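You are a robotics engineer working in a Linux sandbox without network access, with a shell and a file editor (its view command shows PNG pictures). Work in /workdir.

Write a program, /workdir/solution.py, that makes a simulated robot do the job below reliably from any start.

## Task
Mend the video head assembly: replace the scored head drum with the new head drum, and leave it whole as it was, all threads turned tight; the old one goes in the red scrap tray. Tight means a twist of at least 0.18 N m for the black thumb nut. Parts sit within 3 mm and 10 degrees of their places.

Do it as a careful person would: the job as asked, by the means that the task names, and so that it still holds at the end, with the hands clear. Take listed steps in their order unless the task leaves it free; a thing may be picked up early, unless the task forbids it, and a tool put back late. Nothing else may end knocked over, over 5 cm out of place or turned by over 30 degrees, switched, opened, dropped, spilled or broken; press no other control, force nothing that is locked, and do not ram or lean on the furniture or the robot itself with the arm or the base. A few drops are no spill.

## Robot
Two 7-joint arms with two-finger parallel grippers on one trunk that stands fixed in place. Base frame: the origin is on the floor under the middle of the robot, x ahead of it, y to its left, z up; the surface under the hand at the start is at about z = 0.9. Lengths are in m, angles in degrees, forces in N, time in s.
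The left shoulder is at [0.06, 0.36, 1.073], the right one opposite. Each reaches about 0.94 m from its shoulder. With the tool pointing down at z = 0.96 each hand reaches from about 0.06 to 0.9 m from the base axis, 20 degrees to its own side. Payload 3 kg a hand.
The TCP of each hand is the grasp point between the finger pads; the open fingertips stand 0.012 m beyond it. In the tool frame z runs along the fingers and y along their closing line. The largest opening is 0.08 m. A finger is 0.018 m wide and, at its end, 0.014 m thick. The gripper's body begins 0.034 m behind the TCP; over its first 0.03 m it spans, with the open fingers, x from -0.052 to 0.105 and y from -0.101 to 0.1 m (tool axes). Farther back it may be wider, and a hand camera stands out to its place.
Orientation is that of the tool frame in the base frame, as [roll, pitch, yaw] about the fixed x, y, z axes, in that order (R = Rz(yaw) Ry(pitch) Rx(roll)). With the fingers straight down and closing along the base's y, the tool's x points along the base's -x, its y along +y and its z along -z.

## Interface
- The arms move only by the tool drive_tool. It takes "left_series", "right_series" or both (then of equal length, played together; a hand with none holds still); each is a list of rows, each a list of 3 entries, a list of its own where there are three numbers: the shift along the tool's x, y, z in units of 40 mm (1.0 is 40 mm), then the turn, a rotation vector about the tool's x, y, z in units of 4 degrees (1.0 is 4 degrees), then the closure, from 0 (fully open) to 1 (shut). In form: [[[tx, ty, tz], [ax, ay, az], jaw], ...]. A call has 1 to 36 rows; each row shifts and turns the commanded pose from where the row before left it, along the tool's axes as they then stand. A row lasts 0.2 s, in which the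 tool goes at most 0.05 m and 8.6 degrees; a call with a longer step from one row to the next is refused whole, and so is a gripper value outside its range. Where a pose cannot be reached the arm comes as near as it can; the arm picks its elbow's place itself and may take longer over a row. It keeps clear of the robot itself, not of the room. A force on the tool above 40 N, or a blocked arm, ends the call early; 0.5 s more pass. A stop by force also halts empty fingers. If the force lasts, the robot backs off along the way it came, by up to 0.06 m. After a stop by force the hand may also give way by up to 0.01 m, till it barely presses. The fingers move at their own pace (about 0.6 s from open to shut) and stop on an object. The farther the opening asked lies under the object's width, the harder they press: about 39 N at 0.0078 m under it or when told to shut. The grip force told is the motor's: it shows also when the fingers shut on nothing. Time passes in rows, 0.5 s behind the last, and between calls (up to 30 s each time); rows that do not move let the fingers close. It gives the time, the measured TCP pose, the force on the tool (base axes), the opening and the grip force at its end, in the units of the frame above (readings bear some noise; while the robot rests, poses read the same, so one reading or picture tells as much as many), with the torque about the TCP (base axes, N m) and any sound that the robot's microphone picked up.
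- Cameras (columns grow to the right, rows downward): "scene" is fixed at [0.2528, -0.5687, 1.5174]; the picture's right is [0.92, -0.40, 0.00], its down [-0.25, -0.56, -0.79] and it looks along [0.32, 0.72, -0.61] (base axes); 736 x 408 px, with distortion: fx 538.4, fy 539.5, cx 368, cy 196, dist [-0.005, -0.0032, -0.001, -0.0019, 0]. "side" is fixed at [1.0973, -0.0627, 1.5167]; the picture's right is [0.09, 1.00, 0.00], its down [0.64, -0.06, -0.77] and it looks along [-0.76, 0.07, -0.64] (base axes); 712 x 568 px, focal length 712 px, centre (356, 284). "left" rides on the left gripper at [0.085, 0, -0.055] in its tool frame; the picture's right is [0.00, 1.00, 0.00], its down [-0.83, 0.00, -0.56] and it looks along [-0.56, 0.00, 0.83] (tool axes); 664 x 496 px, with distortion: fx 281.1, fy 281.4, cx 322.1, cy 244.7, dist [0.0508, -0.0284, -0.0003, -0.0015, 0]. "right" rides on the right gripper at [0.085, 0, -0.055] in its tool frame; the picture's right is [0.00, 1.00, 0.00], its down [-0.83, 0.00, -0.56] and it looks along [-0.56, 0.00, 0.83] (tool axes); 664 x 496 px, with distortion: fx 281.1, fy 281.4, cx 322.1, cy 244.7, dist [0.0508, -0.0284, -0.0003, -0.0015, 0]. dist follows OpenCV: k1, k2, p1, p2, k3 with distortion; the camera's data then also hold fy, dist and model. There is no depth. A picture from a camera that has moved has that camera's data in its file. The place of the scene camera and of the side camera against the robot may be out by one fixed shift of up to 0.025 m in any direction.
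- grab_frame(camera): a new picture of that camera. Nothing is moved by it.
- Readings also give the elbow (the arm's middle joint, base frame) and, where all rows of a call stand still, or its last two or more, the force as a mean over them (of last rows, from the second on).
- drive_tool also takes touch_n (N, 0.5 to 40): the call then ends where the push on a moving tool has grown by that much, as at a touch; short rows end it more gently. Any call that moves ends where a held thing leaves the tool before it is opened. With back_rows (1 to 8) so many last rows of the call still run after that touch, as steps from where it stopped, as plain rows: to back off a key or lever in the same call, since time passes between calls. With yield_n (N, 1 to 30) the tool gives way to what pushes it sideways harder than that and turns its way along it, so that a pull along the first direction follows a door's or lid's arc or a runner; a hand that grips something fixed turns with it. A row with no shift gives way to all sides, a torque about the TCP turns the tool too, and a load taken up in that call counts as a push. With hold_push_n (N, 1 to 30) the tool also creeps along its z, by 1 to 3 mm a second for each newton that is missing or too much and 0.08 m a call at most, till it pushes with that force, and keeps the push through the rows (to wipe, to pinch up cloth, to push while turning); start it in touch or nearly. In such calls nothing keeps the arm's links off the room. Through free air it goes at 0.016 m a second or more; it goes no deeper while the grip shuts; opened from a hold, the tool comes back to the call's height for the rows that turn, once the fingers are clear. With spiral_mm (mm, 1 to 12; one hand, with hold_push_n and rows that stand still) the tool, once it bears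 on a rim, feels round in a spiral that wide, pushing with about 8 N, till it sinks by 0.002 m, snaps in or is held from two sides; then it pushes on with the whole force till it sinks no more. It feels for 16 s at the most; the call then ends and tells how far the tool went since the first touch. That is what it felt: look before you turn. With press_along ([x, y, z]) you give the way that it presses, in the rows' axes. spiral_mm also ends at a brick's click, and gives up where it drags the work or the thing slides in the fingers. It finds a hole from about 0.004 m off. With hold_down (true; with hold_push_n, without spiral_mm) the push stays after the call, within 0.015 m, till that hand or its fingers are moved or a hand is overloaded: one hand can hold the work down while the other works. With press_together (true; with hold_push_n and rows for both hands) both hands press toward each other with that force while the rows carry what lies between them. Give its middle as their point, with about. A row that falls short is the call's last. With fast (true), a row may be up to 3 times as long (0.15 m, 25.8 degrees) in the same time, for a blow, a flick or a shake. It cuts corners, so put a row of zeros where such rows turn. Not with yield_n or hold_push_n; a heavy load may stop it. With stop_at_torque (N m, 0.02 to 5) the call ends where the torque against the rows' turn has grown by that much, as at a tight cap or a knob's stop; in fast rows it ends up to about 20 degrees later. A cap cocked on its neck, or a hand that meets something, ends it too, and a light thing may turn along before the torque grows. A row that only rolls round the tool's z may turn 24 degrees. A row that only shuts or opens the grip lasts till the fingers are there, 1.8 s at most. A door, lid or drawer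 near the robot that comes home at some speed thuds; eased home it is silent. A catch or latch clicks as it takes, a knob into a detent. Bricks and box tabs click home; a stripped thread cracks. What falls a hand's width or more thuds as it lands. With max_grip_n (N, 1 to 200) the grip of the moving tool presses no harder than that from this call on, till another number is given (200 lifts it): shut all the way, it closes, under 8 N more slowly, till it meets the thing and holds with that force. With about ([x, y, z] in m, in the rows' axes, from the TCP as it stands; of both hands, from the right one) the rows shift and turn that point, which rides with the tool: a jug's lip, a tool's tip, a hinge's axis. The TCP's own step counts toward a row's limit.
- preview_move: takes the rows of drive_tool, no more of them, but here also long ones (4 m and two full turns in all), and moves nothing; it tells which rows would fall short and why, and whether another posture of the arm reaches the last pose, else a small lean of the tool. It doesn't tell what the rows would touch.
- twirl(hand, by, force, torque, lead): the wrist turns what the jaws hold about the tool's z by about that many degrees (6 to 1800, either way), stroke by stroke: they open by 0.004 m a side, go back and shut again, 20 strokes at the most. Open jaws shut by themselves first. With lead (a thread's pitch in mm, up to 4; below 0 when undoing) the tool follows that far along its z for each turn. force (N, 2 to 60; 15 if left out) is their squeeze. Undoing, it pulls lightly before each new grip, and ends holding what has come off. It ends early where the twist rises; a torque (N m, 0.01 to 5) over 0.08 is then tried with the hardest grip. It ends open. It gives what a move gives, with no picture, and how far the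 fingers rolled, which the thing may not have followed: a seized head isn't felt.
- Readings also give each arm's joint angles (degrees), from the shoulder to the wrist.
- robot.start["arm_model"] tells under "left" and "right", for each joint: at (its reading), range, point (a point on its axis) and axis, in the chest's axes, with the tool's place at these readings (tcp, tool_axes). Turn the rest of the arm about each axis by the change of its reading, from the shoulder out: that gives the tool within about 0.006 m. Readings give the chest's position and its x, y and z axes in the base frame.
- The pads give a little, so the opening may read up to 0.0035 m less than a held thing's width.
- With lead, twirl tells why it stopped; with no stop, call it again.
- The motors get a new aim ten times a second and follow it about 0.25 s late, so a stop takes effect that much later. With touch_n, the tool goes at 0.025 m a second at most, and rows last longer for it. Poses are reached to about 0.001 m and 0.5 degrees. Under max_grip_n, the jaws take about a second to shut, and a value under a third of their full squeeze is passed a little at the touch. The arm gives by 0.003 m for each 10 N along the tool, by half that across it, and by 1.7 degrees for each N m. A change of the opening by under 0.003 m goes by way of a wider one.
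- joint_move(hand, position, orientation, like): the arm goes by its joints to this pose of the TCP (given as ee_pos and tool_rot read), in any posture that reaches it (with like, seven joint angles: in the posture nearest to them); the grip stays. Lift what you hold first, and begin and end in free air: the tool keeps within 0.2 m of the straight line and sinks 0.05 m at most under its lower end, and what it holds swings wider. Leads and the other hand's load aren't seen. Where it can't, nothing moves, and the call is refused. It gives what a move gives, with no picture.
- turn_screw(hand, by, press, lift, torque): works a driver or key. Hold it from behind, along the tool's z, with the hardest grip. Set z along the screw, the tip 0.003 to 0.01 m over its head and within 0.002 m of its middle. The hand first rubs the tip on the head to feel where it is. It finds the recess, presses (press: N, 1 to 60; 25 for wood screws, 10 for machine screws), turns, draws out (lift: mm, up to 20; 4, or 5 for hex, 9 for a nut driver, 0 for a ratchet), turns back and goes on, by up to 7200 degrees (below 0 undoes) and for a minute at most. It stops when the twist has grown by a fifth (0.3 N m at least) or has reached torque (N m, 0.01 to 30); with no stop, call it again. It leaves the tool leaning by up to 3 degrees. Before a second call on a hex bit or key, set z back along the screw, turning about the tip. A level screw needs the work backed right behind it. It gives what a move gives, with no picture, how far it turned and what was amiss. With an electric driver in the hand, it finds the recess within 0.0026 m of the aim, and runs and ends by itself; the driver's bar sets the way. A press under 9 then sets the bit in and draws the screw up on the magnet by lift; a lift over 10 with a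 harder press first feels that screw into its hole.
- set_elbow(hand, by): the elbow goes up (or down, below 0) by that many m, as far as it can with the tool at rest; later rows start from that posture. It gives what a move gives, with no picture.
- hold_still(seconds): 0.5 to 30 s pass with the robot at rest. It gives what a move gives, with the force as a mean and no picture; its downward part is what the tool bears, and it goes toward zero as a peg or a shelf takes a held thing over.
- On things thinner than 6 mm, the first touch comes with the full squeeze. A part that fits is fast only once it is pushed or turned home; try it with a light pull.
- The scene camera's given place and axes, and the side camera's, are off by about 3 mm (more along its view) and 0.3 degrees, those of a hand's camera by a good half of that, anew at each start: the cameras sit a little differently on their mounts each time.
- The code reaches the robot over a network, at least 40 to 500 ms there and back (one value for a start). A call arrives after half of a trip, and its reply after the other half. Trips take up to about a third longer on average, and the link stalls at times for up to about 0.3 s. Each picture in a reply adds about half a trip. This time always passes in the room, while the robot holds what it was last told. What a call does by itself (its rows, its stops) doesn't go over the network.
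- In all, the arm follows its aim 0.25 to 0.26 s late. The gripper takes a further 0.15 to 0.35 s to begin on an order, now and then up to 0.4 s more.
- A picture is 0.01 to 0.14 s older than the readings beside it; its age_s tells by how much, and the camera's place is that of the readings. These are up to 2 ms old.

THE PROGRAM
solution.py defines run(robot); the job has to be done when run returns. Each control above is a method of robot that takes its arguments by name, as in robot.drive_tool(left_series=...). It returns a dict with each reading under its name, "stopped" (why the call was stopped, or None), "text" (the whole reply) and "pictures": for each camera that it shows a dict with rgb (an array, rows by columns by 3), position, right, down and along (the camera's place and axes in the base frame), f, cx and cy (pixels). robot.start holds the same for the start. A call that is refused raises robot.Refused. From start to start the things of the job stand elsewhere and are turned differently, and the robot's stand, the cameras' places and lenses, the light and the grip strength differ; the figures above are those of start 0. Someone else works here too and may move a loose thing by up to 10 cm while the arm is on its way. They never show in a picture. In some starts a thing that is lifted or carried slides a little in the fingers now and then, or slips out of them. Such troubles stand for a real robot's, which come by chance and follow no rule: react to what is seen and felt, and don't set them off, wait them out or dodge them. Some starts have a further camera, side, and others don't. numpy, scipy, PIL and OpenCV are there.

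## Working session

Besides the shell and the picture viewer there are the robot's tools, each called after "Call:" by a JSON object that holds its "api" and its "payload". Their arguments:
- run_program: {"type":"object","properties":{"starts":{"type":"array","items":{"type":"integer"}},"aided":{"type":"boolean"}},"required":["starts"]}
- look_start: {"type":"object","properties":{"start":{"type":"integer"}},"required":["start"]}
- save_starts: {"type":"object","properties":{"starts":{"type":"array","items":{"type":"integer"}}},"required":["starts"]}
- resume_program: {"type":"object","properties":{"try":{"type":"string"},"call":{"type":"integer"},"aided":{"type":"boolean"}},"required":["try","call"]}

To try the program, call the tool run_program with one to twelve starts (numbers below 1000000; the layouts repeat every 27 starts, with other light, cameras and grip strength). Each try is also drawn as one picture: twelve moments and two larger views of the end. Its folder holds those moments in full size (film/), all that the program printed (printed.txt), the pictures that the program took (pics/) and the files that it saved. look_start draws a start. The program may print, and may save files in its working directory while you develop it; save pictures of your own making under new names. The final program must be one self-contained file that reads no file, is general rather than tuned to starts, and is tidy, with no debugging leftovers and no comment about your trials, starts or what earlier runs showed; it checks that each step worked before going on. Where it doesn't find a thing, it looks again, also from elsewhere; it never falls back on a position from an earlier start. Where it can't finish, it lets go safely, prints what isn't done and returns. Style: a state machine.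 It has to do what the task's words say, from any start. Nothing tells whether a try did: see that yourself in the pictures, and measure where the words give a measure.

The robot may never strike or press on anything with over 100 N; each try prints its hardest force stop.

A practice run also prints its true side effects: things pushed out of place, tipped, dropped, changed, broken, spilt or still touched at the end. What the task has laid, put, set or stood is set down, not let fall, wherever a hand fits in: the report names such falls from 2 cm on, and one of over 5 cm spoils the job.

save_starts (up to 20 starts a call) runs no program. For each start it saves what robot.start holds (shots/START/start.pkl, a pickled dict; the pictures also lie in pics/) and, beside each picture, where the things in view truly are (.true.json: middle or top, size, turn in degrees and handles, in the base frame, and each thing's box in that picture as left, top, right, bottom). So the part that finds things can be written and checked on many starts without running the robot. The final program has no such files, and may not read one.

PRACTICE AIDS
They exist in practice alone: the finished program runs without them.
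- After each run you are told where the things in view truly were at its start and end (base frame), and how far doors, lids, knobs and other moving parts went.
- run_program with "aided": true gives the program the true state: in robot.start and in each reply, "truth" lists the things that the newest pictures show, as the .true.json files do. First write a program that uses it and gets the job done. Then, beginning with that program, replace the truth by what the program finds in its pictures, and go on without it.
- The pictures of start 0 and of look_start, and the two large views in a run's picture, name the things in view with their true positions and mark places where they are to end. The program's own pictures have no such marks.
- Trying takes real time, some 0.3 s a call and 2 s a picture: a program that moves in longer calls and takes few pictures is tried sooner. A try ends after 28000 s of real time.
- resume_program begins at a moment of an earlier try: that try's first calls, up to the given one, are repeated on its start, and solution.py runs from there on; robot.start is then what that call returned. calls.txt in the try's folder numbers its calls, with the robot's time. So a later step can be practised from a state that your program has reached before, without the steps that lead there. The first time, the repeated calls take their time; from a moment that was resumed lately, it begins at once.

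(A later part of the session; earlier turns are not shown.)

```bash
cd /workdir; ls; ls dev runs; cat dev/lib.py; cat dev/e5.py
```

```text
cams.py
crop.py
dev
fing.py
mont.py
ov.py
pics
runs
shots
solution.py
start0
summ.py
v
dev:
e1.py
e2.py
e3.py
e4.py
e5.py
lib.py

runs:
003_start0
004_start0
005_start0
006_start0
007_start0
008_start0
009_start0
010_start0
011_start0
012_start0
013_start1
013_start26
013_start4
013_start6
import numpy as np, cv2, pickle
from scipy.spatial.transform import Rotation as Ro
np.set_printoptions(precision=4,suppress=True,linewidth=200)
def down(yaw, pitch=0.0):
    return Ro.from_euler('z',yaw,degrees=True).as_matrix()@Ro.from_euler('y',-pitch,degrees=True).as_matrix()@np.diag([-1.,1,-1])
def wrap(a): return (a+180)%360-180
class Bot:
    def __init__(s,robot):
        s.r=robot; s.last=robot.start; s.jaw={'left':0.,'right':0.}
    def pos(s,h): return np.array(s.last[h+'_ee_pos'],float)
    def rot(s,h): return Ro.from_euler('xyz',s.last[h+'_tool_rot'],degrees=True).as_matrix()
    def yaw(s,h):
        R=s.rot(h); y=np.degrees(np.arctan2(-R[0,1],R[1,1])); sg=1 if h=='left' else -1
        p=s.pos(h); g=np.degrees(np.arctan2(p[1]-sg*0.36,p[0]-0.06))+sg*s.last[h+'_joint angles'][6]
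        return g+wrap(y-g)
    def tilt(s,h):
        R=s.rot(h); return np.degrees(np.arctan2(-R[2,0],-R[2,2]))
    def note(s,r,tag,h):
        s.last=r
        extra=[l[:150] for l in r['text'].split('\n') if not l.startswith(('left_','right_','time_s','chest','left joints allow','right joints allow','stops so far'))]
        print(f"[{tag}] t={r.get('time_s')} p={r.get(h+'_ee_pos')} y={s.yaw(h):.1f} t={s.tilt(h):.1f} F={r.get(h+'_wrist_force')} T={r.get(h+'_ft_torque')} w={r.get(h+'_gripper_width')} g={r.get(h+'_grip_force')}",' | '.join(extra))
        return r
    def rows(s,h,p,yaw=None,tilt=0.0,jaw=None,step=0.04,turn=8.0):
        p0,R0,y0,t0=s.pos(h),s.rot(h),s.yaw(h),s.tilt(h)
        if yaw is None: yaw=y0
        if jaw is not None: s.jaw[h]=jaw
        p=np.array(p,float)
        n=max(1,int(np.ceil(np.linalg.norm(p-p0)/step)),int(np.ceil((np.hypot(yaw-y0,tilt-t0)+0.5)/turn)))
        out=[]; Rk=R0
        for k in range(1,n+1):
            Rn=down(y0+(yaw-y0)*k/n,t0+(tilt-t0)*k/n)
            out.append([list(map(float,Rk.T@(p-p0)/n/0.04)),list(map(float,Ro.from_matrix(Rk.T@Rn).as_rotvec(degrees=True)/4)),s.jaw[h]])
            Rk=Rn
        return out
    def move(s,h,p,yaw=None,jaw=None,tilt=0.0,step=0.04,turn=7.5,still=0,tag='move',**kw):
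        rows=s.rows(h,p,yaw,tilt,jaw,step,turn)+[[[0,0,0],[0,0,0],s.jaw[h]]]*still
        for i in range(0,len(rows),36):
            r=s.note(s.r.drive_tool(**{h+'_series':rows[i:i+36]},**kw),tag,h)
            if r['stopped']: break
        return r
    def stay(s,h,n,tag='stay',**kw):
        return s.note(s.r.drive_tool(**{h+'_series':[[[0,0,0],[0,0,0],s.jaw[h]]]*n},**kw),tag,h)
    def grip(s,h,jaw,**kw):
        s.jaw[h]=jaw
        return s.stay(h,1,'grip',**kw)
    def snap(s,c,name):
        r=s.r.grab_frame(camera=c); p=r['pictures'][c]
        cv2.imwrite(f'x_{name}.png',p['rgb'][:,:,::-1])
        pickle.dump((p,{k:v for k,v in s.last.items() if k!='pictures'},r.get('truth')),open(f'x_{name}.pkl','wb'))
        return r
def truth(r,name):
    for t in r['truth']:
        if t['name']==name and 'centre' in t: return t
def show(r):
    N={'video head stand':'stand','new head drum':'new','scored head drum':'old','brass flywheel disc':'fly','black thumb nut':'nut','orange brush arm':'brush'}
    print('   TRUE',' '.join(f"{N[t['name']]}{t['centre']}{t['yaw']:.0f}/{t['tilt']}" for t in r['truth'] if 'tilt' in t and t['name'] in N))
def run(robot):
    b=Bot(robot)
    def go(h,p,R=None,jaw=None,**kw):
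        b.move(h,p,R,jaw,**kw)
        b.move(h,p,R,tag='fix')
    def both(x,y,z,yaw):
        L=b.rows('left',[x,y,z],-yaw,turn=7.5); R=b.rows('right',[x,-y,z],yaw,turn=7.5)
        n=max(len(L),len(R)); Z=[[[0,0,0],[0,0,0],0.0]]
        b.note(robot.drive_tool(left_series=L+Z*(n-len(L)),right_series=R+Z*(n-len(R))),'both','left')
    nut=np.array(truth(robot.start,'black thumb nut')['centre'])
    sy=truth(robot.start,'video head stand')['yaw']
    for k,v in enumerate([(0.56,0.16,1.15,0),(0.70,0.16,1.13,0),(0.72,0.24,1.12,90)]):
        both(*v); b.snap('left',f's{k}l'); b.snap('right',f's{k}r')
    h,o,sg=('left','right',1) if nut[1]>0 else ('right','left',-1)
    b.move(o,[0.42,-sg*0.45,1.2],0)
    sh=np.array([0.06,sg*0.36,0]); d=nut-sh; d[2]=0; dist=np.linalg.norm(d); az=np.degrees(np.arctan2(d[1],d[0]))
    P=nut-d/dist*max(0,dist-0.76); P[2]=1.045
    for k,rel in enumerate([60,-30,-120]):
        b.move(h,P,az+sg*rel); b.snap(h,f'c{k}{h[0]}')
    ax=np.array([np.cos(np.radians(sy)),np.sin(np.radians(sy)),0])
    cube=nut-0.052*ax; cube[2]=0.991
    yaw=sy if h=='left' else sy+180
    if np.linalg.norm((cube-sh)[:2])>0.775: return
    b.move(h,cube+[0,0,0.04],yaw,0.5); b.snap(h,'b0')
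    go(h,cube+[0,0,0.004],yaw)
    b.grip(h,1.0,max_grip_n=25)
    b.move(h,b.pos(h)+[0,0,0.025],step=0.004); show(b.snap(h,'b1'))
    rng=np.random.default_rng(int(abs(sy)))
    a=rng.uniform(0,6.28); off=0.002*np.array([np.cos(a),np.sin(a),0]); dy=rng.uniform(-5,5)
    print('OFFSET',off,dy)
    go(h,cube+off+[0,0,0.02],yaw+dy)
    b.move(h,cube+off+[0,0,0.0],step=0.002,touch_n=4)
    b.stay(h,10,'spiral',hold_push_n=8,spiral_mm=4)
    b.grip(h,0.5)
    b.move(h,b.pos(h)+[0,0,0.035],step=0.01); show(b.snap(h,'b2'))
```

```bash
cd /workdir; cat summ.py; python3 summ.py; cat mont.py; cat ov.py; cat crop.py; ls runs/013_start1 runs/013_start1/*
```

```text
import json,glob,pickle
for s in range(27):
    th={}
    for f in glob.glob(f'shots/{s}/pics/*.true.json'):
        for t in json.load(open(f))['things']:
            if 'centre' in t: th[t['name']]=t
    d=pickle.load(open(f'shots/{s}/start.pkl','rb'))
    print(s, list(d['pictures']), d['left_ee_pos'], d['right_ee_pos'], d['chest position'])
    for n,t in th.items():
        if 'cell' in n and n!='cell block': continue
        print('   ',n,t['centre'],t.get('size'),t.get('yaw'),t.get('foot_top_z'))
0 ['scene', 'right', 'left', 'side'] [0.6234, 0.1915, 1.2033] [0.5764, -0.2189, 1.2225] [0.0, -0.0, 1.073]
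    video head stand [0.6, -0.017, 0.946] [0.13, 0.11, 0.092] -115.0 [0.9, 0.992]
    new head drum [0.555, 0.146, 0.908] [0.054, 0.054, 0.016] -53.0 [0.9, 0.916]
    brass flywheel disc [0.599, -0.02, 0.972] [0.041, 0.041, 0.012] -115.0 [0.966, 0.978]
    black thumb nut [0.599, -0.02, 0.985] [0.025, 0.025, 0.014] -115.0 [0.978, 0.992]
    orange brush arm [0.611, 0.006, 0.991] [0.067, 0.02, 0.02] -115.0 [0.981, 1.001]
    scored head drum [0.599, -0.02, 0.958] [0.054, 0.054, 0.016] -115.0 [0.95, 0.966]
    red scrap tray [0.657, -0.21, 0.912] [0.1, 0.1, 0.024] -96.0 [0.9, 0.924]
    lens cloth [0.623, -0.372, 0.9] None None None
    cell block [0.83, 0.24, 0.912] [0.15, 0.07, 0.024] -90.0 [0.9, 0.924]
1 ['scene', 'right', 'left', 'side'] [0.5369, 0.3725, 1.1615] [0.4691, -0.1242, 1.256] [-0.0, 0.0, 1.0729]
    video head stand [0.766, 0.114, 0.946] [0.13, 0.11, 0.092] -103.0 [0.9, 0.992]
    new head drum [0.807, 0.243, 0.908] [0.054, 0.054, 0.016] -16.0 [0.9, 0.916]
    brass flywheel disc [0.765, 0.111, 0.972] [0.041, 0.041, 0.012] -103.0 [0.966, 0.978]
    black thumb nut [0.765, 0.111, 0.985] [0.025, 0.025, 0.014] -103.0 [0.978, 0.992]
    orange brush arm [0.772, 0.139, 0.991] [0.067, 0.02, 0.02] -103.0 [0.981, 1.001]
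    scored head drum [0.765, 0.111, 0.958] [0.054, 0.054, 0.016] -103.0 [0.95, 0.966]
    red scrap tray [0.703, -0.059, 0.912] [0.1, 0.1, 0.024] -86.0 [0.9, 0.924]
2 ['scene', 'right', 'left', 'side'] [0.6107, 0.1296, 1.2486] [0.524, -0.3437, 1.2422] [-0.0, -0.0002, 1.0728]
    video head stand [0.688, -0.065, 0.946] [0.13, 0.11, 0.092] -111.0 [0.9, 0.992]
    new head drum [0.838, 0.062, 0.908] [0.054, 0.054, 0.016] -62.0 [0.9, 0.916]
    brass flywheel disc [0.687, -0.068, 0.972] [0.041, 0.041, 0.012] -111.0 [0.966, 0.978]
    black thumb nut [0.687, -0.068, 0.985] [0.025, 0.025, 0.014] -111.0 [0.978, 0.992]
    orange brush arm [0.698, -0.041, 0.991] [0.067, 0.02, 0.02] -111.0 [0.981, 1.001]
    scored head drum [0.687, -0.068, 0.958] [0.054, 0.054, 0.016] -111.0 [0.95, 0.966]
    red scrap tray [0.72, -0.241, 0.912] [0.1, 0.1, 0.024] -83.0 [0.9, 0.924]
    lens cloth [0.723, -0.422, 0.9] None None None
3 ['scene', 'right', 'left', 'side'] [0.5809, 0.1908, 1.1933] [0.5397, -0.3277, 1.2616] [0.0002, 0.0, 1.0729]
    video head stand [0.637, -0.094, 0.946] [0.13, 0.11, 0.092] -111.0 [0.9, 0.992]
    new head drum [0.79, -0.008, 0.908] [0.054, 0.054, 0.016] 127.0 [0.9, 0.916]
    brass flywheel disc [0.636, -0.097, 0.972] [0.041, 0.041, 0.012] -111.0 [0.966, 0.978]
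    black thumb nut [0.636, -0.097, 0.985] [0.025, 0.025, 0.014] -111.0 [0.978, 0.992]
    orange brush arm [0.646, -0.07, 0.991] [0.067, 0.02, 0.02] -111.0 [0.981, 1.001]
    scored head drum [0.636, -0.097, 0.958] [0.054, 0.054, 0.016] -111.0 [0.95, 0.966]
    camera battery [0.87, 0.35, 0.936] [0.04, 0.058, 0.072] -90.0 [0.9, 0.972]
    lens cloth [0.673, -0.472, 0.9] None None None
    cell block [0.88, 0.14, 0.912] [0.15, 0.07, 0.024] -90.0 [0.9, 0.924]
4 ['scene', 'right', 'left', 'side'] [0.4748, 0.2977, 1.209] [0.5497, -0.19, 1.2052] [0.0, 0.0001, 1.073]
    video head stand [0.743, 0.063, 0.946] [0.13, 0.11, 0.092] -84.0 [0.9, 0.992]
    new head drum [0.865, 0.064, 0.908] [0.054, 0.054, 0.016] -138.0 [0.9, 0.916]
    brass flywheel disc [0.744, 0.06, 0.972] [0.041, 0.041, 0.012] -84.0 [0.966, 0.978]
    black thumb nut [0.744, 0.06, 0.985] [0.025, 0.025, 0.014] -84.0 [0.978, 0.992]
    orange brush arm [0.741, 0.088, 0.991] [0.067, 0.02, 0.02] -84.0 [0.981, 1.001]
    scored head drum [0.744, 0.06, 0.958] [0.054, 0.054, 0.016] -84.0 [0.95, 0.966]
    red scrap tray [0.788, -0.108, 0.912] [0.1, 0.1, 0.024] -96.0 [0.9, 0.924]
    lens cloth [0.773, -0.322, 0.9] None None None
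5 ['scene', 'right', 'left', 'side'] [0.4808, 0.3027, 1.2044] [0.6507, -0.1858, 1.1907] [-0.0001, 0.0001, 1.0731]
    video head stand [0.679, 0.196, 0.946] [0.13, 0.11, 0.092] -94.0 [0.9, 0.992]
    new head drum [0.671, -0.009, 0.908] [0.054, 0.054, 0.016] 36.0 [0.9, 0.916]
    brass flywheel disc [0.679, 0.193, 0.972] [0.041, 0.041, 0.012] -94.0 [0.966, 0.978]
    black thumb nut [0.679, 0.193, 0.985] [0.025, 0.025, 0.014] -94.0 [0.978, 0.992]
    orange brush arm [0.681, 0.221, 0.991] [0.067, 0.02, 0.02] -94.0 [0.981, 1.001]
    scored head drum [0.679, 0.193, 0.958] [0.054, 0.054, 0.016] -94.0 [0.95, 0.966]
    lens cloth [0.723, -0.272, 0.9] None None None
    red scrap tray [0.79, -0.059, 0.912] [0.1, 0.1, 0.024] 70.0 [0.9, 0.924]
    cleaning sponge [0.93, -0.2, 0.914] [0.07, 0.05, 0.028] -90.0 [0.9, 0.928]
    polarising filter [0.92, -0.08, 0.903] [0.08, 0.08, 0.006] 0.0 [0.9, 0.906]
    lens cap [0.95, 0.03, 0.984] [0.078, 0.078, 0.016] 0.0 [0.976, 0.992]
    camera lens [0.95, 0.03, 0.937] [0.076, 0.076, 0.075] 0.0 [0.9, 0.975]
    tape drawer [0.779, -0.3, 0.775] None None None
6 ['scene', 'right', 'left', 'side'] [0.6507, 0.2248, 1.2079] [0.4701, -0.311, 1.2433] [-0.0, -0.0001, 1.073]
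    video head stand [0.783, -0.065, 0.946] [0.13, 0.11, 0.092] -83.0 [0.9, 0.992]
    new head drum [0.646, -0.039, 0.908] [0.054, 0.054, 0.016] 177.0 [0.9, 0.916]
    brass flywheel disc [0.783, -0.067, 0.972] [0.041, 0.041, 0.012] -83.0 [0.966, 0.978]
    black thumb nut [0.783, -0.067, 0.985] [0.025, 0.025, 0.014] -83.0 [0.978, 0.992]
    orange brush arm [0.78, -0.039, 0.991] [0.067, 0.02, 0.02] -83.0 [0.981, 1.001]
    scored head drum [0.783, -0.067, 0.958] [0.054, 0.054, 0.016] -83.0 [0.95, 0.966]
    camera battery [0.92, 0.4, 0.936] [0.04, 0.058, 0.072] -90.0 [0.9, 0.972]
    cell block [0.93, 0.19, 0.912] [0.15, 0.07, 0.024] -90.0 [0.9, 0.924]
    red scrap tray [0.727, -0.243, 0.912] [0.1, 0.1, 0.024] -89.0 [0.9, 0.924]
7 ['scene', 'right', 'left', 'side'] [0.4794, 0.1921, 1.2063] [0.5914, -0.2797, 1.1646] [-0.0001, -0.0001, 1.073]
    video head stand [0.576, 0.052, 0.946] [0.13, 0.11, 0.092] -77.0 [0.9, 0.992]
    new head drum [0.72, 0.012, 0.908] [0.054, 0.054, 0.016] 121.0 [0.9, 0.916]
    brass flywheel disc [0.577, 0.049, 0.972] [0.041, 0.041, 0.012] -77.0 [0.966, 0.978]
    black thumb nut [0.577, 0.049, 0.985] [0.025, 0.025, 0.014] -77.0 [0.978, 0.992]
    orange brush arm [0.571, 0.077, 0.991] [0.067, 0.02, 0.02] -77.0 [0.981, 1.001]
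    scored head drum [0.577, 0.049, 0.958] [0.054, 0.054, 0.016] -77.0 [0.95, 0.966]
    lens cloth [0.623, -0.322, 0.9] None None None
    red scrap tray [0.615, -0.145, 0.912] [0.1, 0.1, 0.024] -71.0 [0.9, 0.924]
    cleaning sponge [0.83, -0.25, 0.914] [0.07, 0.05, 0.028] -90.0 [0.9, 0.928]
    polarising filter [0.82, -0.13, 0.903] [0.08, 0.08, 0.006] 0.0 [0.9, 0.906]
    circuit board [0.86, -0.43, 0.908] [0.11, 0.08, 0.017] -90.0 [0.9, 0.917]
    tape drawer [0.679, -0.35, 0.775] None None None
    lens cap [0.85, -0.02, 0.984] [0.078, 0.078, 0.016] 0.0 [0.976, 0.992]
    camera lens [0.85, -0.02, 0.937] [0.076, 0.076, 0.075] 0.0 [0.9, 0.975]
8 ['scene', 'right', 'left', 'side'] [0.4884, 0.1761, 1.219] [0.5191, -0.1931, 1.2021] [0.0001, 0.0002, 1.0731]
    video head stand [0.706, -0.038, 0.946] [0.13, 0.11, 0.092] -77.0 [0.9, 0.992]
    new head drum [0.655, 0.154, 0.908] [0.054, 0.054, 0.016] 162.0 [0.9, 0.916]
    brass flywheel disc [0.707, -0.041, 0.972] [0.041, 0.041, 0.012] -77.0 [0.966, 0.978]
    black thumb nut [0.707, -0.041, 0.985] [0.025, 0.025, 0.014] -77.0 [0.978, 0.992]
    orange brush arm [0.7, -0.014, 0.991] [0.067, 0.02, 0.02] -77.0 [0.981, 1.001]
    scored head drum [0.707, -0.041, 0.958] [0.054, 0.054, 0.016] -77.0 [0.95, 0.966]
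    red scrap tray [0.752, -0.192, 0.912] [0.1, 0.1, 0.024] -75.0 [0.9, 0.924]
    lens cloth [0.673, -0.372, 0.9] None None None
9 ['scene', 'right', 'left', 'side'] [0.5479, 0.2001, 1.2232] [0.6652, -0.2043, 1.22] [0.0001, 0.0, 1.0731]
    video head stand [0.68, 0.02, 0.946] [0.13, 0.11, 0.092] -91.0 [0.9, 0.992]
    new head drum [0.793, 0.178, 0.908] [0.054, 0.054, 0.016] -137.0 [0.9, 0.916]
    brass flywheel disc [0.679, 0.017, 0.972] [0.041, 0.041, 0.012] -91.0 [0.966, 0.978]
    black thumb nut [0.679, 0.017, 0.985] [0.025, 0.025, 0.014] -91.0 [0.978, 0.992]
    orange brush arm [0.68, 0.046, 0.991] [0.067, 0.02, 0.02] -91.0 [0.981, 1.001]
    scored head drum [0.679, 0.017, 0.958] [0.054, 0.054, 0.016] -91.0 [0.95, 0.966]
    red scrap tray [0.74, -0.13, 0.912] [0.1, 0.1, 0.024] -170.0 [0.9, 0.924]
    lens cloth [0.723, -0.372, 0.9] None None None
    lens cap [0.95, -0.07, 0.984] [0.078, 0.078, 0.016] 0.0 [0.976, 0.992]
    polarising filter [0.92, -0.18, 0.903] [0.08, 0.08, 0.006] 0.0 [0.9, 0.906]
    cleaning sponge [0.93, -0.3, 0.914] [0.07, 0.05, 0.028] -90.0 [0.9, 0.928]
    camera lens [0.95, -0.07, 0.937] [0.076, 0.076, 0.075] 0.0 [0.9, 0.975]
10 ['scene', 'right', 'left', 'side'] [0.5124, 0.173, 1.2144] [0.5176, -0.181, 1.2183] [-0.0, 0.0001, 1.073]
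    video head stand [0.686, -0.013, 0.946] [0.13, 0.11, 0.092] -86.0 [0.9, 0.992]
    new head drum [0.562, 0.058, 0.908] [0.054, 0.054, 0.016] -42.0 [0.9, 0.916]
    brass flywheel disc [0.686, -0.016, 0.972] [0.041, 0.041, 0.012] -86.0 [0.966, 0.978]
    black thumb nut [0.686, -0.016, 0.985] [0.025, 0.025, 0.014] -86.0 [0.978, 0.992]
    orange brush arm [0.684, 0.012, 0.991] [0.067, 0.02, 0.02] -86.0 [0.981, 1.001]
    scored head drum [0.686, -0.016, 0.958] [0.054, 0.054, 0.016] -86.0 [0.95, 0.966]
    red scrap tray [0.703, -0.209, 0.912] [0.1, 0.1, 0.024] -91.0 [0.9, 0.924]
    lens cloth [0.623, -0.372, 0.9] None None None
    lens cap [0.85, -0.07, 0.984] [0.078, 0.078, 0.016] 0.0 [0.976, 0.992]
    polarising filter [0.82, -0.18, 0.903] [0.08, 0.08, 0.006] 0.0 [0.9, 0.906]
11 ['scene', 'right', 'left', 'side'] [0.5791, 0.2405, 1.1887] [0.6017, -0.1915, 1.1589] [0.0, -0.0, 1.0731]
    video head stand [0.741, 0.029, 0.946] [0.13, 0.11, 0.092] -91.0 [0.9, 0.992]
    new head drum [0.65, 0.165, 0.908] [0.054, 0.054, 0.016] -130.0 [0.9, 0.916]
    brass flywheel disc [0.741, 0.026, 0.972] [0.041, 0.041, 0.012] -91.0 [0.966, 0.978]
    black thumb nut [0.741, 0.026, 0.985] [0.025, 0.025, 0.014] -91.0 [0.978, 0.992]
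    orange brush arm [0.742, 0.054, 0.991] [0.067, 0.02, 0.02] -91.0 [0.981, 1.001]
    scored head drum [0.741, 0.026, 0.958] [0.054, 0.054, 0.016] -91.0 [0.95, 0.966]
    red scrap tray [0.723, -0.15, 0.912] [0.1, 0.1, 0.024] -107.0 [0.9, 0.924]
    lens cloth [0.673, -0.322, 0.9] None None None
    cleaning sponge [0.88, -0.25, 0.914] [0.07, 0.05, 0.028] -90.0 [0.9, 0.928]
    polarising filter [0.87, -0.13, 0.903] [0.08, 0.08, 0.006] 0.0 [0.9, 0.906]
    lens cap [0.9, -0.02, 0.984] [0.078, 0.078, 0.016] 0.0 [0.976, 0.992]
12 ['scene', 'right', 'left', 'side'] [0.5616, 0.2684, 1.1911] [0.5293, -0.2196, 1.2052] [-0.0, -0.0001, 1.073]
    video head stand [0.674, 0.109, 0.946] [0.13, 0.11, 0.092] -85.0 [0.9, 0.992]
    new head drum [0.687, -0.026, 0.908] [0.054, 0.054, 0.016] -23.0 [0.9, 0.916]
    brass flywheel disc [0.674, 0.106, 0.972] [0.041, 0.041, 0.012] -85.0 [0.966, 0.978]
    black thumb nut [0.674, 0.106, 0.985] [0.025, 0.025, 0.014] -85.0 [0.978, 0.992]
    orange brush arm [0.671, 0.135, 0.991] [0.067, 0.02, 0.02] -85.0 [0.981, 1.001]
    scored head drum [0.674, 0.106, 0.958] [0.054, 0.054, 0.016] -85.0 [0.95, 0.966]
    lens cloth [0.723, -0.322, 0.9] None None None
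    red scrap tray [0.791, -0.147, 0.912] [0.1, 0.1, 0.024] -100.0 [0.9, 0.924]
13 ['scene', 'right', 'left', 'side'] [0.5108, 0.2365, 1.2591] [0.5852, -0.1376, 1.1918] [-0.0001, -0.0, 1.0731]
    video head stand [0.59, 0.081, 0.946] [0.13, 0.11, 0.092] -81.0 [0.9, 0.992]
    new head drum [0.713, 0.225, 0.908] [0.054, 0.054, 0.016] -96.0 [0.9, 0.916]
    brass flywheel disc [0.591, 0.078, 0.972] [0.041, 0.041, 0.012] -81.0 [0.966, 0.978]
    black thumb nut [0.591, 0.078, 0.985] [0.025, 0.025, 0.014] -81.0 [0.978, 0.992]
    orange brush arm [0.587, 0.106, 0.991] [0.067, 0.02, 0.02] -81.0 [0.981, 1.001]
    scored head drum [0.591, 0.078, 0.958] [0.054, 0.054, 0.016] -81.0 [0.95, 0.966]
    red scrap tray [0.654, -0.107, 0.912] [0.1, 0.1, 0.024] -26.0 [0.9, 0.924]
    lens cloth [0.623, -0.322, 0.9] None None None
    lens cap [0.85, -0.02, 0.984] [0.078, 0.078, 0.016] 0.0 [0.976, 0.992]
    polarising filter [0.82, -0.13, 0.903] [0.08, 0.08, 0.006] 0.0 [0.9, 0.906]
    camera lens [0.85, -0.02, 0.937] [0.076, 0.076, 0.075] 0.0 [0.9, 0.975]
    cleaning sponge [0.83, -0.25, 0.914] [0.07, 0.05, 0.028] -90.0 [0.9, 0.928]
14 ['scene', 'right', 'left', 'side'] [0.5247, 0.186, 1.2069] [0.5068, -0.2415, 1.2244] [0.0, 0.0, 1.073]
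    video head stand [0.734, -0.098, 0.946] [0.13, 0.11, 0.092] -87.0 [0.9, 0.992]
    new head drum [0.785, 0.076, 0.908] [0.054, 0.054, 0.016] -122.0 [0.9, 0.916]
    brass flywheel disc [0.734, -0.101, 0.972] [0.041, 0.041, 0.012] -87.0 [0.966, 0.978]
    black thumb nut [0.734, -0.101, 0.985] [0.025, 0.025, 0.014] -87.0 [0.978, 0.992]
    orange brush arm [0.732, -0.072, 0.991] [0.067, 0.02, 0.02] -87.0 [0.981, 1.001]
    scored head drum [0.734, -0.101, 0.958] [0.054, 0.054, 0.016] -87.0 [0.95, 0.966]
    red scrap tray [0.758, -0.259, 0.912] [0.1, 0.1, 0.024] -83.0 [0.9, 0.924]
    lens cloth [0.723, -0.422, 0.9] None None None
15 ['scene', 'right', 'left', 'side'] [0.4899, 0.29, 1.1961] [0.6521, -0.22, 1.2337] [0.0001, -0.0, 1.0731]
    video head stand [0.754, 0.045, 0.946] [0.13, 0.11, 0.092] -78.0 [0.9, 0.992]
    new head drum [0.782, 0.201, 0.908] [0.054, 0.054, 0.016] 120.0 [0.9, 0.916]
    brass flywheel disc [0.754, 0.042, 0.972] [0.041, 0.041, 0.012] -78.0 [0.966, 0.978]
    black thumb nut [0.754, 0.042, 0.985] [0.025, 0.025, 0.014] -78.0 [0.978, 0.992]
    orange brush arm [0.749, 0.07, 0.991] [0.067, 0.02, 0.02] -78.0 [0.981, 1.001]
    scored head drum [0.754, 0.042, 0.958] [0.054, 0.054, 0.016] -78.0 [0.95, 0.966]
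    red scrap tray [0.742, -0.122, 0.912] [0.1, 0.1, 0.024] -58.0 [0.9, 0.924]
    lens cloth [0.723, -0.322, 0.9] None None None
    cleaning sponge [0.93, -0.25, 0.914] [0.07, 0.05, 0.028] -90.0 [0.9, 0.928]
    polarising filter [0.92, -0.13, 0.903] [0.08, 0.08, 0.006] 0.0 [0.9, 0.906]
    lens cap [0.95, -0.02, 0.984] [0.078, 0.078, 0.016] 0.0 [0.976, 0.992]
16 ['scene', 'right', 'left', 'side'] [0.6007, 0.2502, 1.1787] [0.5694, -0.2963, 1.2113] [0.0001, 0.0001, 1.0729]
    video head stand [0.591, 0.023, 0.946] [0.13, 0.11, 0.092] -103.0 [0.9, 0.992]
    new head drum [0.741, -0.006, 0.908] [0.054, 0.054, 0.016] -169.0 [0.9, 0.916]
    brass flywheel disc [0.59, 0.02, 0.972] [0.041, 0.041, 0.012] -103.0 [0.966, 0.978]
    black thumb nut [0.59, 0.02, 0.985] [0.025, 0.025, 0.014] -103.0 [0.978, 0.992]
    orange brush arm [0.597, 0.048, 0.991] [0.067, 0.02, 0.02] -103.0 [0.981, 1.001]
    scored head drum [0.59, 0.02, 0.958] [0.054, 0.054, 0.016] -103.0 [0.95, 0.966]
    lens cloth [0.623, -0.322, 0.9] None None None
    cell block [0.83, 0.29, 0.912] [0.15, 0.07, 0.024] -90.0 [0.9, 0.924]
    red scrap tray [0.695, -0.135, 0.912] [0.1, 0.1, 0.024] -98.0 [0.9, 0.924]
17 ['scene', 'right', 'left', 'side'] [0.5918, 0.2773, 1.2591] [0.6214, -0.2676, 1.1895] [-0.0, 0.0, 1.0731]
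    video head stand [0.75, -0.036, 0.946] [0.13, 0.11, 0.092] -102.0 [0.9, 0.992]
    new head drum [0.723, 0.133, 0.908] [0.054, 0.054, 0.016] 171.0 [0.9, 0.916]
    brass flywheel disc [0.749, -0.039, 0.972] [0.041, 0.041, 0.012] -102.0 [0.966, 0.978]
    black thumb nut [0.749, -0.039, 0.985] [0.025, 0.025, 0.014] -102.0 [0.978, 0.992]
    orange brush arm [0.755, -0.011, 0.991] [0.067, 0.02, 0.02] -102.0 [0.981, 1.001]
    scored head drum [0.749, -0.039, 0.958] [0.054, 0.054, 0.016] -102.0 [0.95, 0.966]
    red scrap tray [0.658, -0.213, 0.912] [0.1, 0.1, 0.024] -99.0 [0.9, 0.924]
    lens cloth [0.673, -0.372, 0.9] None None None
    cleaning sponge [0.88, -0.3, 0.914] [0.07, 0.05, 0.028] -90.0 [0.9, 0.928]
    polarising filter [0.87, -0.18, 0.903] [0.08, 0.08, 0.006] 0.0 [0.9, 0.906]
    lens cap [0.9, -0.07, 0.984] [0.078, 0.078, 0.016] 0.0 [0.976, 0.992]
    camera lens [0.9, -0.07, 0.937] [0.076, 0.076, 0.075] 0.0 [0.9, 0.975]
18 ['scene', 'right', 'left', 'side'] [0.4903, 0.1681, 1.1862] [0.47, -0.207, 1.2346] [-0.0, -0.0001, 1.0732]
    video head stand [0.647, -0.02, 0.946] [0.13, 0.11, 0.092] -74.0 [0.9, 0.992]
    new head drum [0.79, 0.127, 0.908] [0.054, 0.054, 0.016] -15.0 [0.9, 0.916]
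    brass flywheel disc [0.648, -0.023, 0.972] [0.041, 0.041, 0.012] -74.0 [0.966, 0.978]
    black thumb nut [0.648, -0.023, 0.985] [0.025, 0.025, 0.014] -74.0 [0.978, 0.992]
    orange brush arm [0.64, 0.004, 0.991] [0.067, 0.02, 0.02] -74.0 [0.981, 1.001]
    scored head drum [0.648, -0.023, 0.958] [0.054, 0.054, 0.016] -74.0 [0.95, 0.966]
    lens cloth [0.673, -0.372, 0.9] None None None
19 ['scene', 'right', 'left', 'side'] [0.4684, 0.127, 1.2548] [0.5796, -0.3703, 1.2152] [-0.0, 0.0, 1.0727]
    video head stand [0.653, -0.065, 0.946] [0.13, 0.11, 0.092] -71.0 [0.9, 0.992]
    new head drum [0.72, 0.171, 0.908] [0.054, 0.054, 0.016] 103.0 [0.9, 0.916]
    brass flywheel disc [0.654, -0.068, 0.972] [0.041, 0.041, 0.012] -71.0 [0.966, 0.978]
    black thumb nut [0.654, -0.068, 0.985] [0.025, 0.025, 0.014] -71.0 [0.978, 0.992]
    orange brush arm [0.645, -0.041, 0.991] [0.067, 0.02, 0.02] -71.0 [0.981, 1.001]
    scored head drum [0.654, -0.068, 0.958] [0.054, 0.054, 0.016] -71.0 [0.95, 0.966]
    lens cloth [0.673, -0.422, 0.9] None None None
    red scrap tray [0.758, -0.246, 0.912] [0.1, 0.1, 0.024] -95.0 [0.9, 0.924]
    cleaning sponge [0.88, -0.35, 0.914] [0.07, 0.05, 0.028] -90.0 [0.9, 0.928]
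    polarising filter [0.87, -0.23, 0.903] [0.08, 0.08, 0.006] 0.0 [0.9, 0.906]
20 ['scene', 'right', 'left', 'side'] [0.6018, 0.3152, 1.257] [0.4973, -0.2425, 1.1578] [-0.0001, -0.0001, 1.0731]
    video head stand [0.671, 0.015, 0.946] [0.13, 0.11, 0.092] -89.0 [0.9, 0.992]
    new head drum [0.715, 0.178, 0.908] [0.054, 0.054, 0.016] -91.0 [0.9, 0.916]
    brass flywheel disc [0.671, 0.012, 0.972] [0.041, 0.041, 0.012] -89.0 [0.966, 0.978]
    black thumb nut [0.671, 0.012, 0.985] [0.025, 0.025, 0.014] -89.0 [0.978, 0.992]
    orange brush arm [0.67, 0.041, 0.991] [0.067, 0.02, 0.02] -89.0 [0.981, 1.001]
    scored head drum [0.671, 0.012, 0.958] [0.054, 0.054, 0.016] -89.0 [0.95, 0.966]
    lens cloth [0.723, -0.322, 0.9] None None None
    red scrap tray [0.753, -0.135, 0.912] [0.1, 0.1, 0.024] -69.0 [0.9, 0.924]
21 ['scene', 'right', 'left', 'side'] [0.5491, 0.3411, 1.2223] [0.4766, -0.0897, 1.2552] [-0.0, -0.0001, 1.0729]
    video head stand [0.682, 0.102, 0.946] [0.13, 0.11, 0.092] -79.0 [0.9, 0.992]
    new head drum [0.741, 0.249, 0.908] [0.054, 0.054, 0.016] -3.0 [0.9, 0.916]
    brass flywheel disc [0.682, 0.099, 0.972] [0.041, 0.041, 0.012] -79.0 [0.966, 0.978]
    black thumb nut [0.682, 0.099, 0.985] [0.025, 0.025, 0.014] -79.0 [0.978, 0.992]
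    orange brush arm [0.677, 0.127, 0.991] [0.067, 0.02, 0.02] -79.0 [0.981, 1.001]
    scored head drum [0.682, 0.099, 0.958] [0.054, 0.054, 0.016] -79.0 [0.95, 0.966]
    red scrap tray [0.743, -0.106, 0.912] [0.1, 0.1, 0.024] -83.0 [0.9, 0.924]
    lens cloth [0.673, -0.272, 0.9] None None None
22 ['scene', 'right', 'left', 'side'] [0.6411, 0.239, 1.1984] [0.5183, -0.1566, 1.2155] [0.0, -0.0, 1.0731]
    video head stand [0.678, 0.017, 0.946] [0.13, 0.11, 0.092] -78.0 [0.9, 0.992]
    new head drum [0.562, 0.22, 0.908] [0.054, 0.054, 0.016] 165.0 [0.9, 0.916]
    brass flywheel disc [0.679, 0.014, 0.972] [0.041, 0.041, 0.012] -78.0 [0.966, 0.978]
    black thumb nut [0.679, 0.014, 0.985] [0.025, 0.025, 0.014] -78.0 [0.978, 0.992]
    orange brush arm [0.673, 0.042, 0.991] [0.067, 0.02, 0.02] -78.0 [0.981, 1.001]
    scored head drum [0.679, 0.014, 0.958] [0.054, 0.054, 0.016] -78.0 [0.95, 0.966]
    red scrap tray [0.627, -0.135, 0.912] [0.1, 0.1, 0.024] -78.0 [0.9, 0.924]
    cell block [0.83, 0.29, 0.912] [0.15, 0.07, 0.024] -90.0 [0.9, 0.924]
23 ['scene', 'right', 'left', 'side'] [0.5843, 0.0961, 1.261] [0.4506, -0.3013, 1.1984] [-0.0001, 0.0001, 1.0729]
    video head stand [0.746, -0.124, 0.946] [0.13, 0.11, 0.092] -88.0 [0.9, 0.992]
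    new head drum [0.731, 0.022, 0.908] [0.054, 0.054, 0.016] -150.0 [0.9, 0.916]
    brass flywheel disc [0.746, -0.127, 0.972] [0.041, 0.041, 0.012] -88.0 [0.966, 0.978]
    black thumb nut [0.746, -0.127, 0.985] [0.025, 0.025, 0.014] -88.0 [0.978, 0.992]
    orange brush arm [0.745, -0.098, 0.991] [0.067, 0.02, 0.02] -88.0 [0.981, 1.001]
    scored head drum [0.746, -0.127, 0.958] [0.054, 0.054, 0.016] -88.0 [0.95, 0.966]
    red scrap tray [0.782, -0.274, 0.912] [0.1, 0.1, 0.024] -81.0 [0.9, 0.924]
24 ['scene', 'right', 'left', 'side'] [0.6466, 0.1638, 1.1721] [0.4874, -0.2917, 1.1943] [0.0, -0.0001, 1.0731]
    video head stand [0.756, -0.128, 0.946] [0.13, 0.11, 0.092] -106.0 [0.9, 0.992]
    new head drum [0.733, 0.099, 0.908] [0.054, 0.054, 0.016] -7.0 [0.9, 0.916]
    brass flywheel disc [0.755, -0.131, 0.972] [0.041, 0.041, 0.012] -106.0 [0.966, 0.978]
    black thumb nut [0.755, -0.131, 0.985] [0.025, 0.025, 0.014] -106.0 [0.978, 0.992]
    orange brush arm [0.763, -0.104, 0.991] [0.067, 0.02, 0.02] -106.0 [0.981, 1.001]
    scored head drum [0.755, -0.131, 0.958] [0.054, 0.054, 0.016] -106.0 [0.95, 0.966]
    red scrap tray [0.752, -0.298, 0.912] [0.1, 0.1, 0.024] -62.0 [0.9, 0.924]
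    camera battery [0.97, 0.28, 0.936] [0.04, 0.058, 0.072] -90.0 [0.9, 0.972]
    cell block [0.98, 0.14, 0.912] [0.15, 0.07, 0.024] -90.0 [0.9, 0.924]
    media drawer [0.829, 0.13, 0.775] None None None
25 ['scene', 'right', 'left', 'side'] [0.5858, 0.2373, 1.2081] [0.4626, -0.2469, 1.2434] [-0.0002, 0.0, 1.0731]
    video head stand [0.665, -0.072, 0.946] [0.13, 0.11, 0.092] -57.0 [0.9, 0.992]
    new head drum [0.579, 0.072, 0.908] [0.054, 0.054, 0.016] -40.0 [0.9, 0.916]
    brass flywheel disc [0.667, -0.075, 0.972] [0.041, 0.041, 0.012] -57.0 [0.966, 0.978]
    black thumb nut [0.667, -0.075, 0.985] [0.025, 0.025, 0.014] -57.0 [0.978, 0.992]
    orange brush arm [0.651, -0.051, 0.991] [0.067, 0.02, 0.02] -57.0 [0.981, 1.001]
    scored head drum [0.667, -0.075, 0.958] [0.054, 0.054, 0.016] -57.0 [0.95, 0.966]
    camera battery [0.82, 0.4, 0.936] [0.04, 0.058, 0.072] -90.0 [0.9, 0.972]
    red scrap tray [0.632, -0.241, 0.912] [0.1, 0.1, 0.024] -64.0 [0.9, 0.924]
    cell block [0.83, 0.19, 0.912] [0.15, 0.07, 0.024] -90.0 [0.9, 0.924]
26 ['scene', 'right', 'left', 'side'] [0.5357, 0.0757, 1.2578] [0.4108, -0.3181, 1.2609] [-0.0001, 0.0, 1.0731]
    video head stand [0.568, -0.086, 0.946] [0.13, 0.11, 0.092] -83.0 [0.9, 0.992]
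    new head drum [0.766, -0.101, 0.908] [0.054, 0.054, 0.016] -82.0 [0.9, 0.916]
    brass flywheel disc [0.569, -0.089, 0.972] [0.041, 0.041, 0.012] -83.0 [0.966, 0.978]
    black thumb nut [0.569, -0.089, 0.985] [0.025, 0.025, 0.014] -83.0 [0.978, 0.992]
    orange brush arm [0.565, -0.061, 0.991] [0.067, 0.02, 0.02] -83.0 [0.981, 1.001]
    scored head drum [0.569, -0.089, 0.958] [0.054, 0.054, 0.016] -83.0 [0.95, 0.966]
    lens cloth [0.623, -0.422, 0.9] None None None
import sys,cv2,numpy as np
out=sys.argv[1]; cols=int(sys.argv[2]); sc=float(sys.argv[3]); fs=sys.argv[4:]
ims=[cv2.imread(f) for f in fs]
H=max(i.shape[0] for i in ims); W=max(i.shape[1] for i in ims)
ims=[cv2.copyMakeBorder(i,0,H-i.shape[0],0,W-i.shape[1],0) for i in ims]
ims=[cv2.resize(i,None,fx=sc,fy=sc,interpolation=cv2.INTER_CUBIC if sc>1 else cv2.INTER_AREA) for i in ims]
for i,f in zip(ims,fs): cv2.putText(i,f.split('/')[-1],(4,16),0,0.5,(0,255,255),1)
while len(ims)%cols: ims.append(np.zeros_like(ims[0]))
cv2.imwrite(out,np.vstack([np.hstack(ims[i:i+cols]) for i in range(0,len(ims),cols)]))
import cv2,numpy as np,pickle
for k,rng in enumerate([range(0,9),range(9,18),range(18,27)]):
    rows=[]
    for s in rng:
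        d=pickle.load(open(f'shots/{s}/start.pkl','rb'))
        ims=[cv2.resize(d['pictures'][c]['rgb'][:,:,::-1],(440,310),interpolation=cv2.INTER_AREA) for c in ['scene','side','right','left']]
        r=np.hstack(ims).copy(); cv2.putText(r,str(s),(5,25),0,0.9,(0,255,255),2); rows.append(r)
    cv2.imwrite(f'v/ov{k}a.png',np.vstack(rows[:5])); cv2.imwrite(f'v/ov{k}b.png',np.vstack(rows[5:]))
import json,sys,cv2,numpy as np,pickle
def crops(s,name='video head stand',sz=480,pad=0.25):
    d=pickle.load(open(f'shots/{s}/start.pkl','rb'))
    out=[]
    for c in ['scene','side','left','right']:
        th=[t for t in json.load(open(f'shots/{s}/pics/000_{c}.true.json'))['things'] if t['name']==name and 'box' in t]
        if not th: out.append(np.zeros((sz,sz,3),np.uint8)); continue
        l,t,r,b=th[0]['box']; cx,cy=(l+r)/2,(t+b)/2; h=max(r-l,b-t)*(0.5+pad)
        k=sz/(2*h)
        M=np.array([[k,0,sz/2-k*cx],[0,k,sz/2-k*cy]])
        out.append(cv2.warpAffine(d['pictures'][c]['rgb'][:,:,::-1],M,(sz,sz),flags=cv2.INTER_CUBIC))
    return np.hstack(out)
if __name__=='__main__':
    cv2.imwrite('v/a.png',np.vstack([crops(s,pad=0.15) for s in [0,7,25]]))
    cv2.imwrite('v/b.png',np.vstack([crops(s,'new head drum',360) for s in [0,7,25]]))
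runs/013_start1/calls.txt
runs/013_start1/film.png
runs/013_start1/printed.txt
runs/013_start1/solution.py
runs/013_start1/x_b0.pkl
runs/013_start1/x_b0.png
runs/013_start1/x_b1.pkl
runs/013_start1/x_b1.png
runs/013_start1/x_b2.pkl
runs/013_start1/x_b2.png
runs/013_start1/x_c0l.pkl
runs/013_start1/x_c0l.png
runs/013_start1/x_c1l.pkl
runs/013_start1/x_c1l.png
runs/013_start1/x_c2l.pkl
runs/013_start1/x_c2l.png
runs/013_start1/x_s0l.pkl
runs/013_start1/x_s0l.png
runs/013_start1/x_s0r.pkl
runs/013_start1/x_s0r.png
runs/013_start1/x_s1l.pkl
runs/013_start1/x_s1l.png
runs/013_start1/x_s1r.pkl
runs/013_start1/x_s1r.png
runs/013_start1/x_s2l.pkl
runs/013_start1/x_s2l.png
runs/013_start1/x_s2r.pkl
runs/013_start1/x_s2r.png

runs/013_start1:
calls.txt
film
film.png
pics
printed.txt
solution.py
x_b0.pkl
x_b0.png
x_b1.pkl
x_b1.png
x_b2.pkl
x_b2.png
x_c0l.pkl
x_c0l.png
x_c1l.pkl
x_c1l.png
x_c2l.pkl
x_c2l.png
x_s0l.pkl
x_s0l.png
x_s0r.pkl
x_s0r.png
x_s1l.pkl
x_s1l.png
x_s1r.pkl
x_s1r.png
x_s2l.pkl
x_s2l.png
x_s2r.pkl
x_s2r.png

runs/013_start1/film:
00_0s.png
01_5s.png
02_5s.png
03_13s.png
04_21s.png
05_21s.png
06_27s.png
07_27s.png
08_34s.png
09_41s.png
10_41s.png
11_44s.png

runs/013_start1/pics:
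000_left.json
000_left.png
000_right.json
000_right.png
000_scene.json
000_scene.png
000_side.json
000_side.png
002_left.json
002_left.png
003_right.json
003_right.png
005_left.json
005_left.png
006_right.json
006_right.png
009_left.json
009_left.png
010_right.json
010_right.png
014_left.json
014_left.png
017_left.json
017_left.png
019_left.json
019_left.png
022_left.json
022_left.png
028_left.json
028_left.png
036_left.json
036_left.png
```

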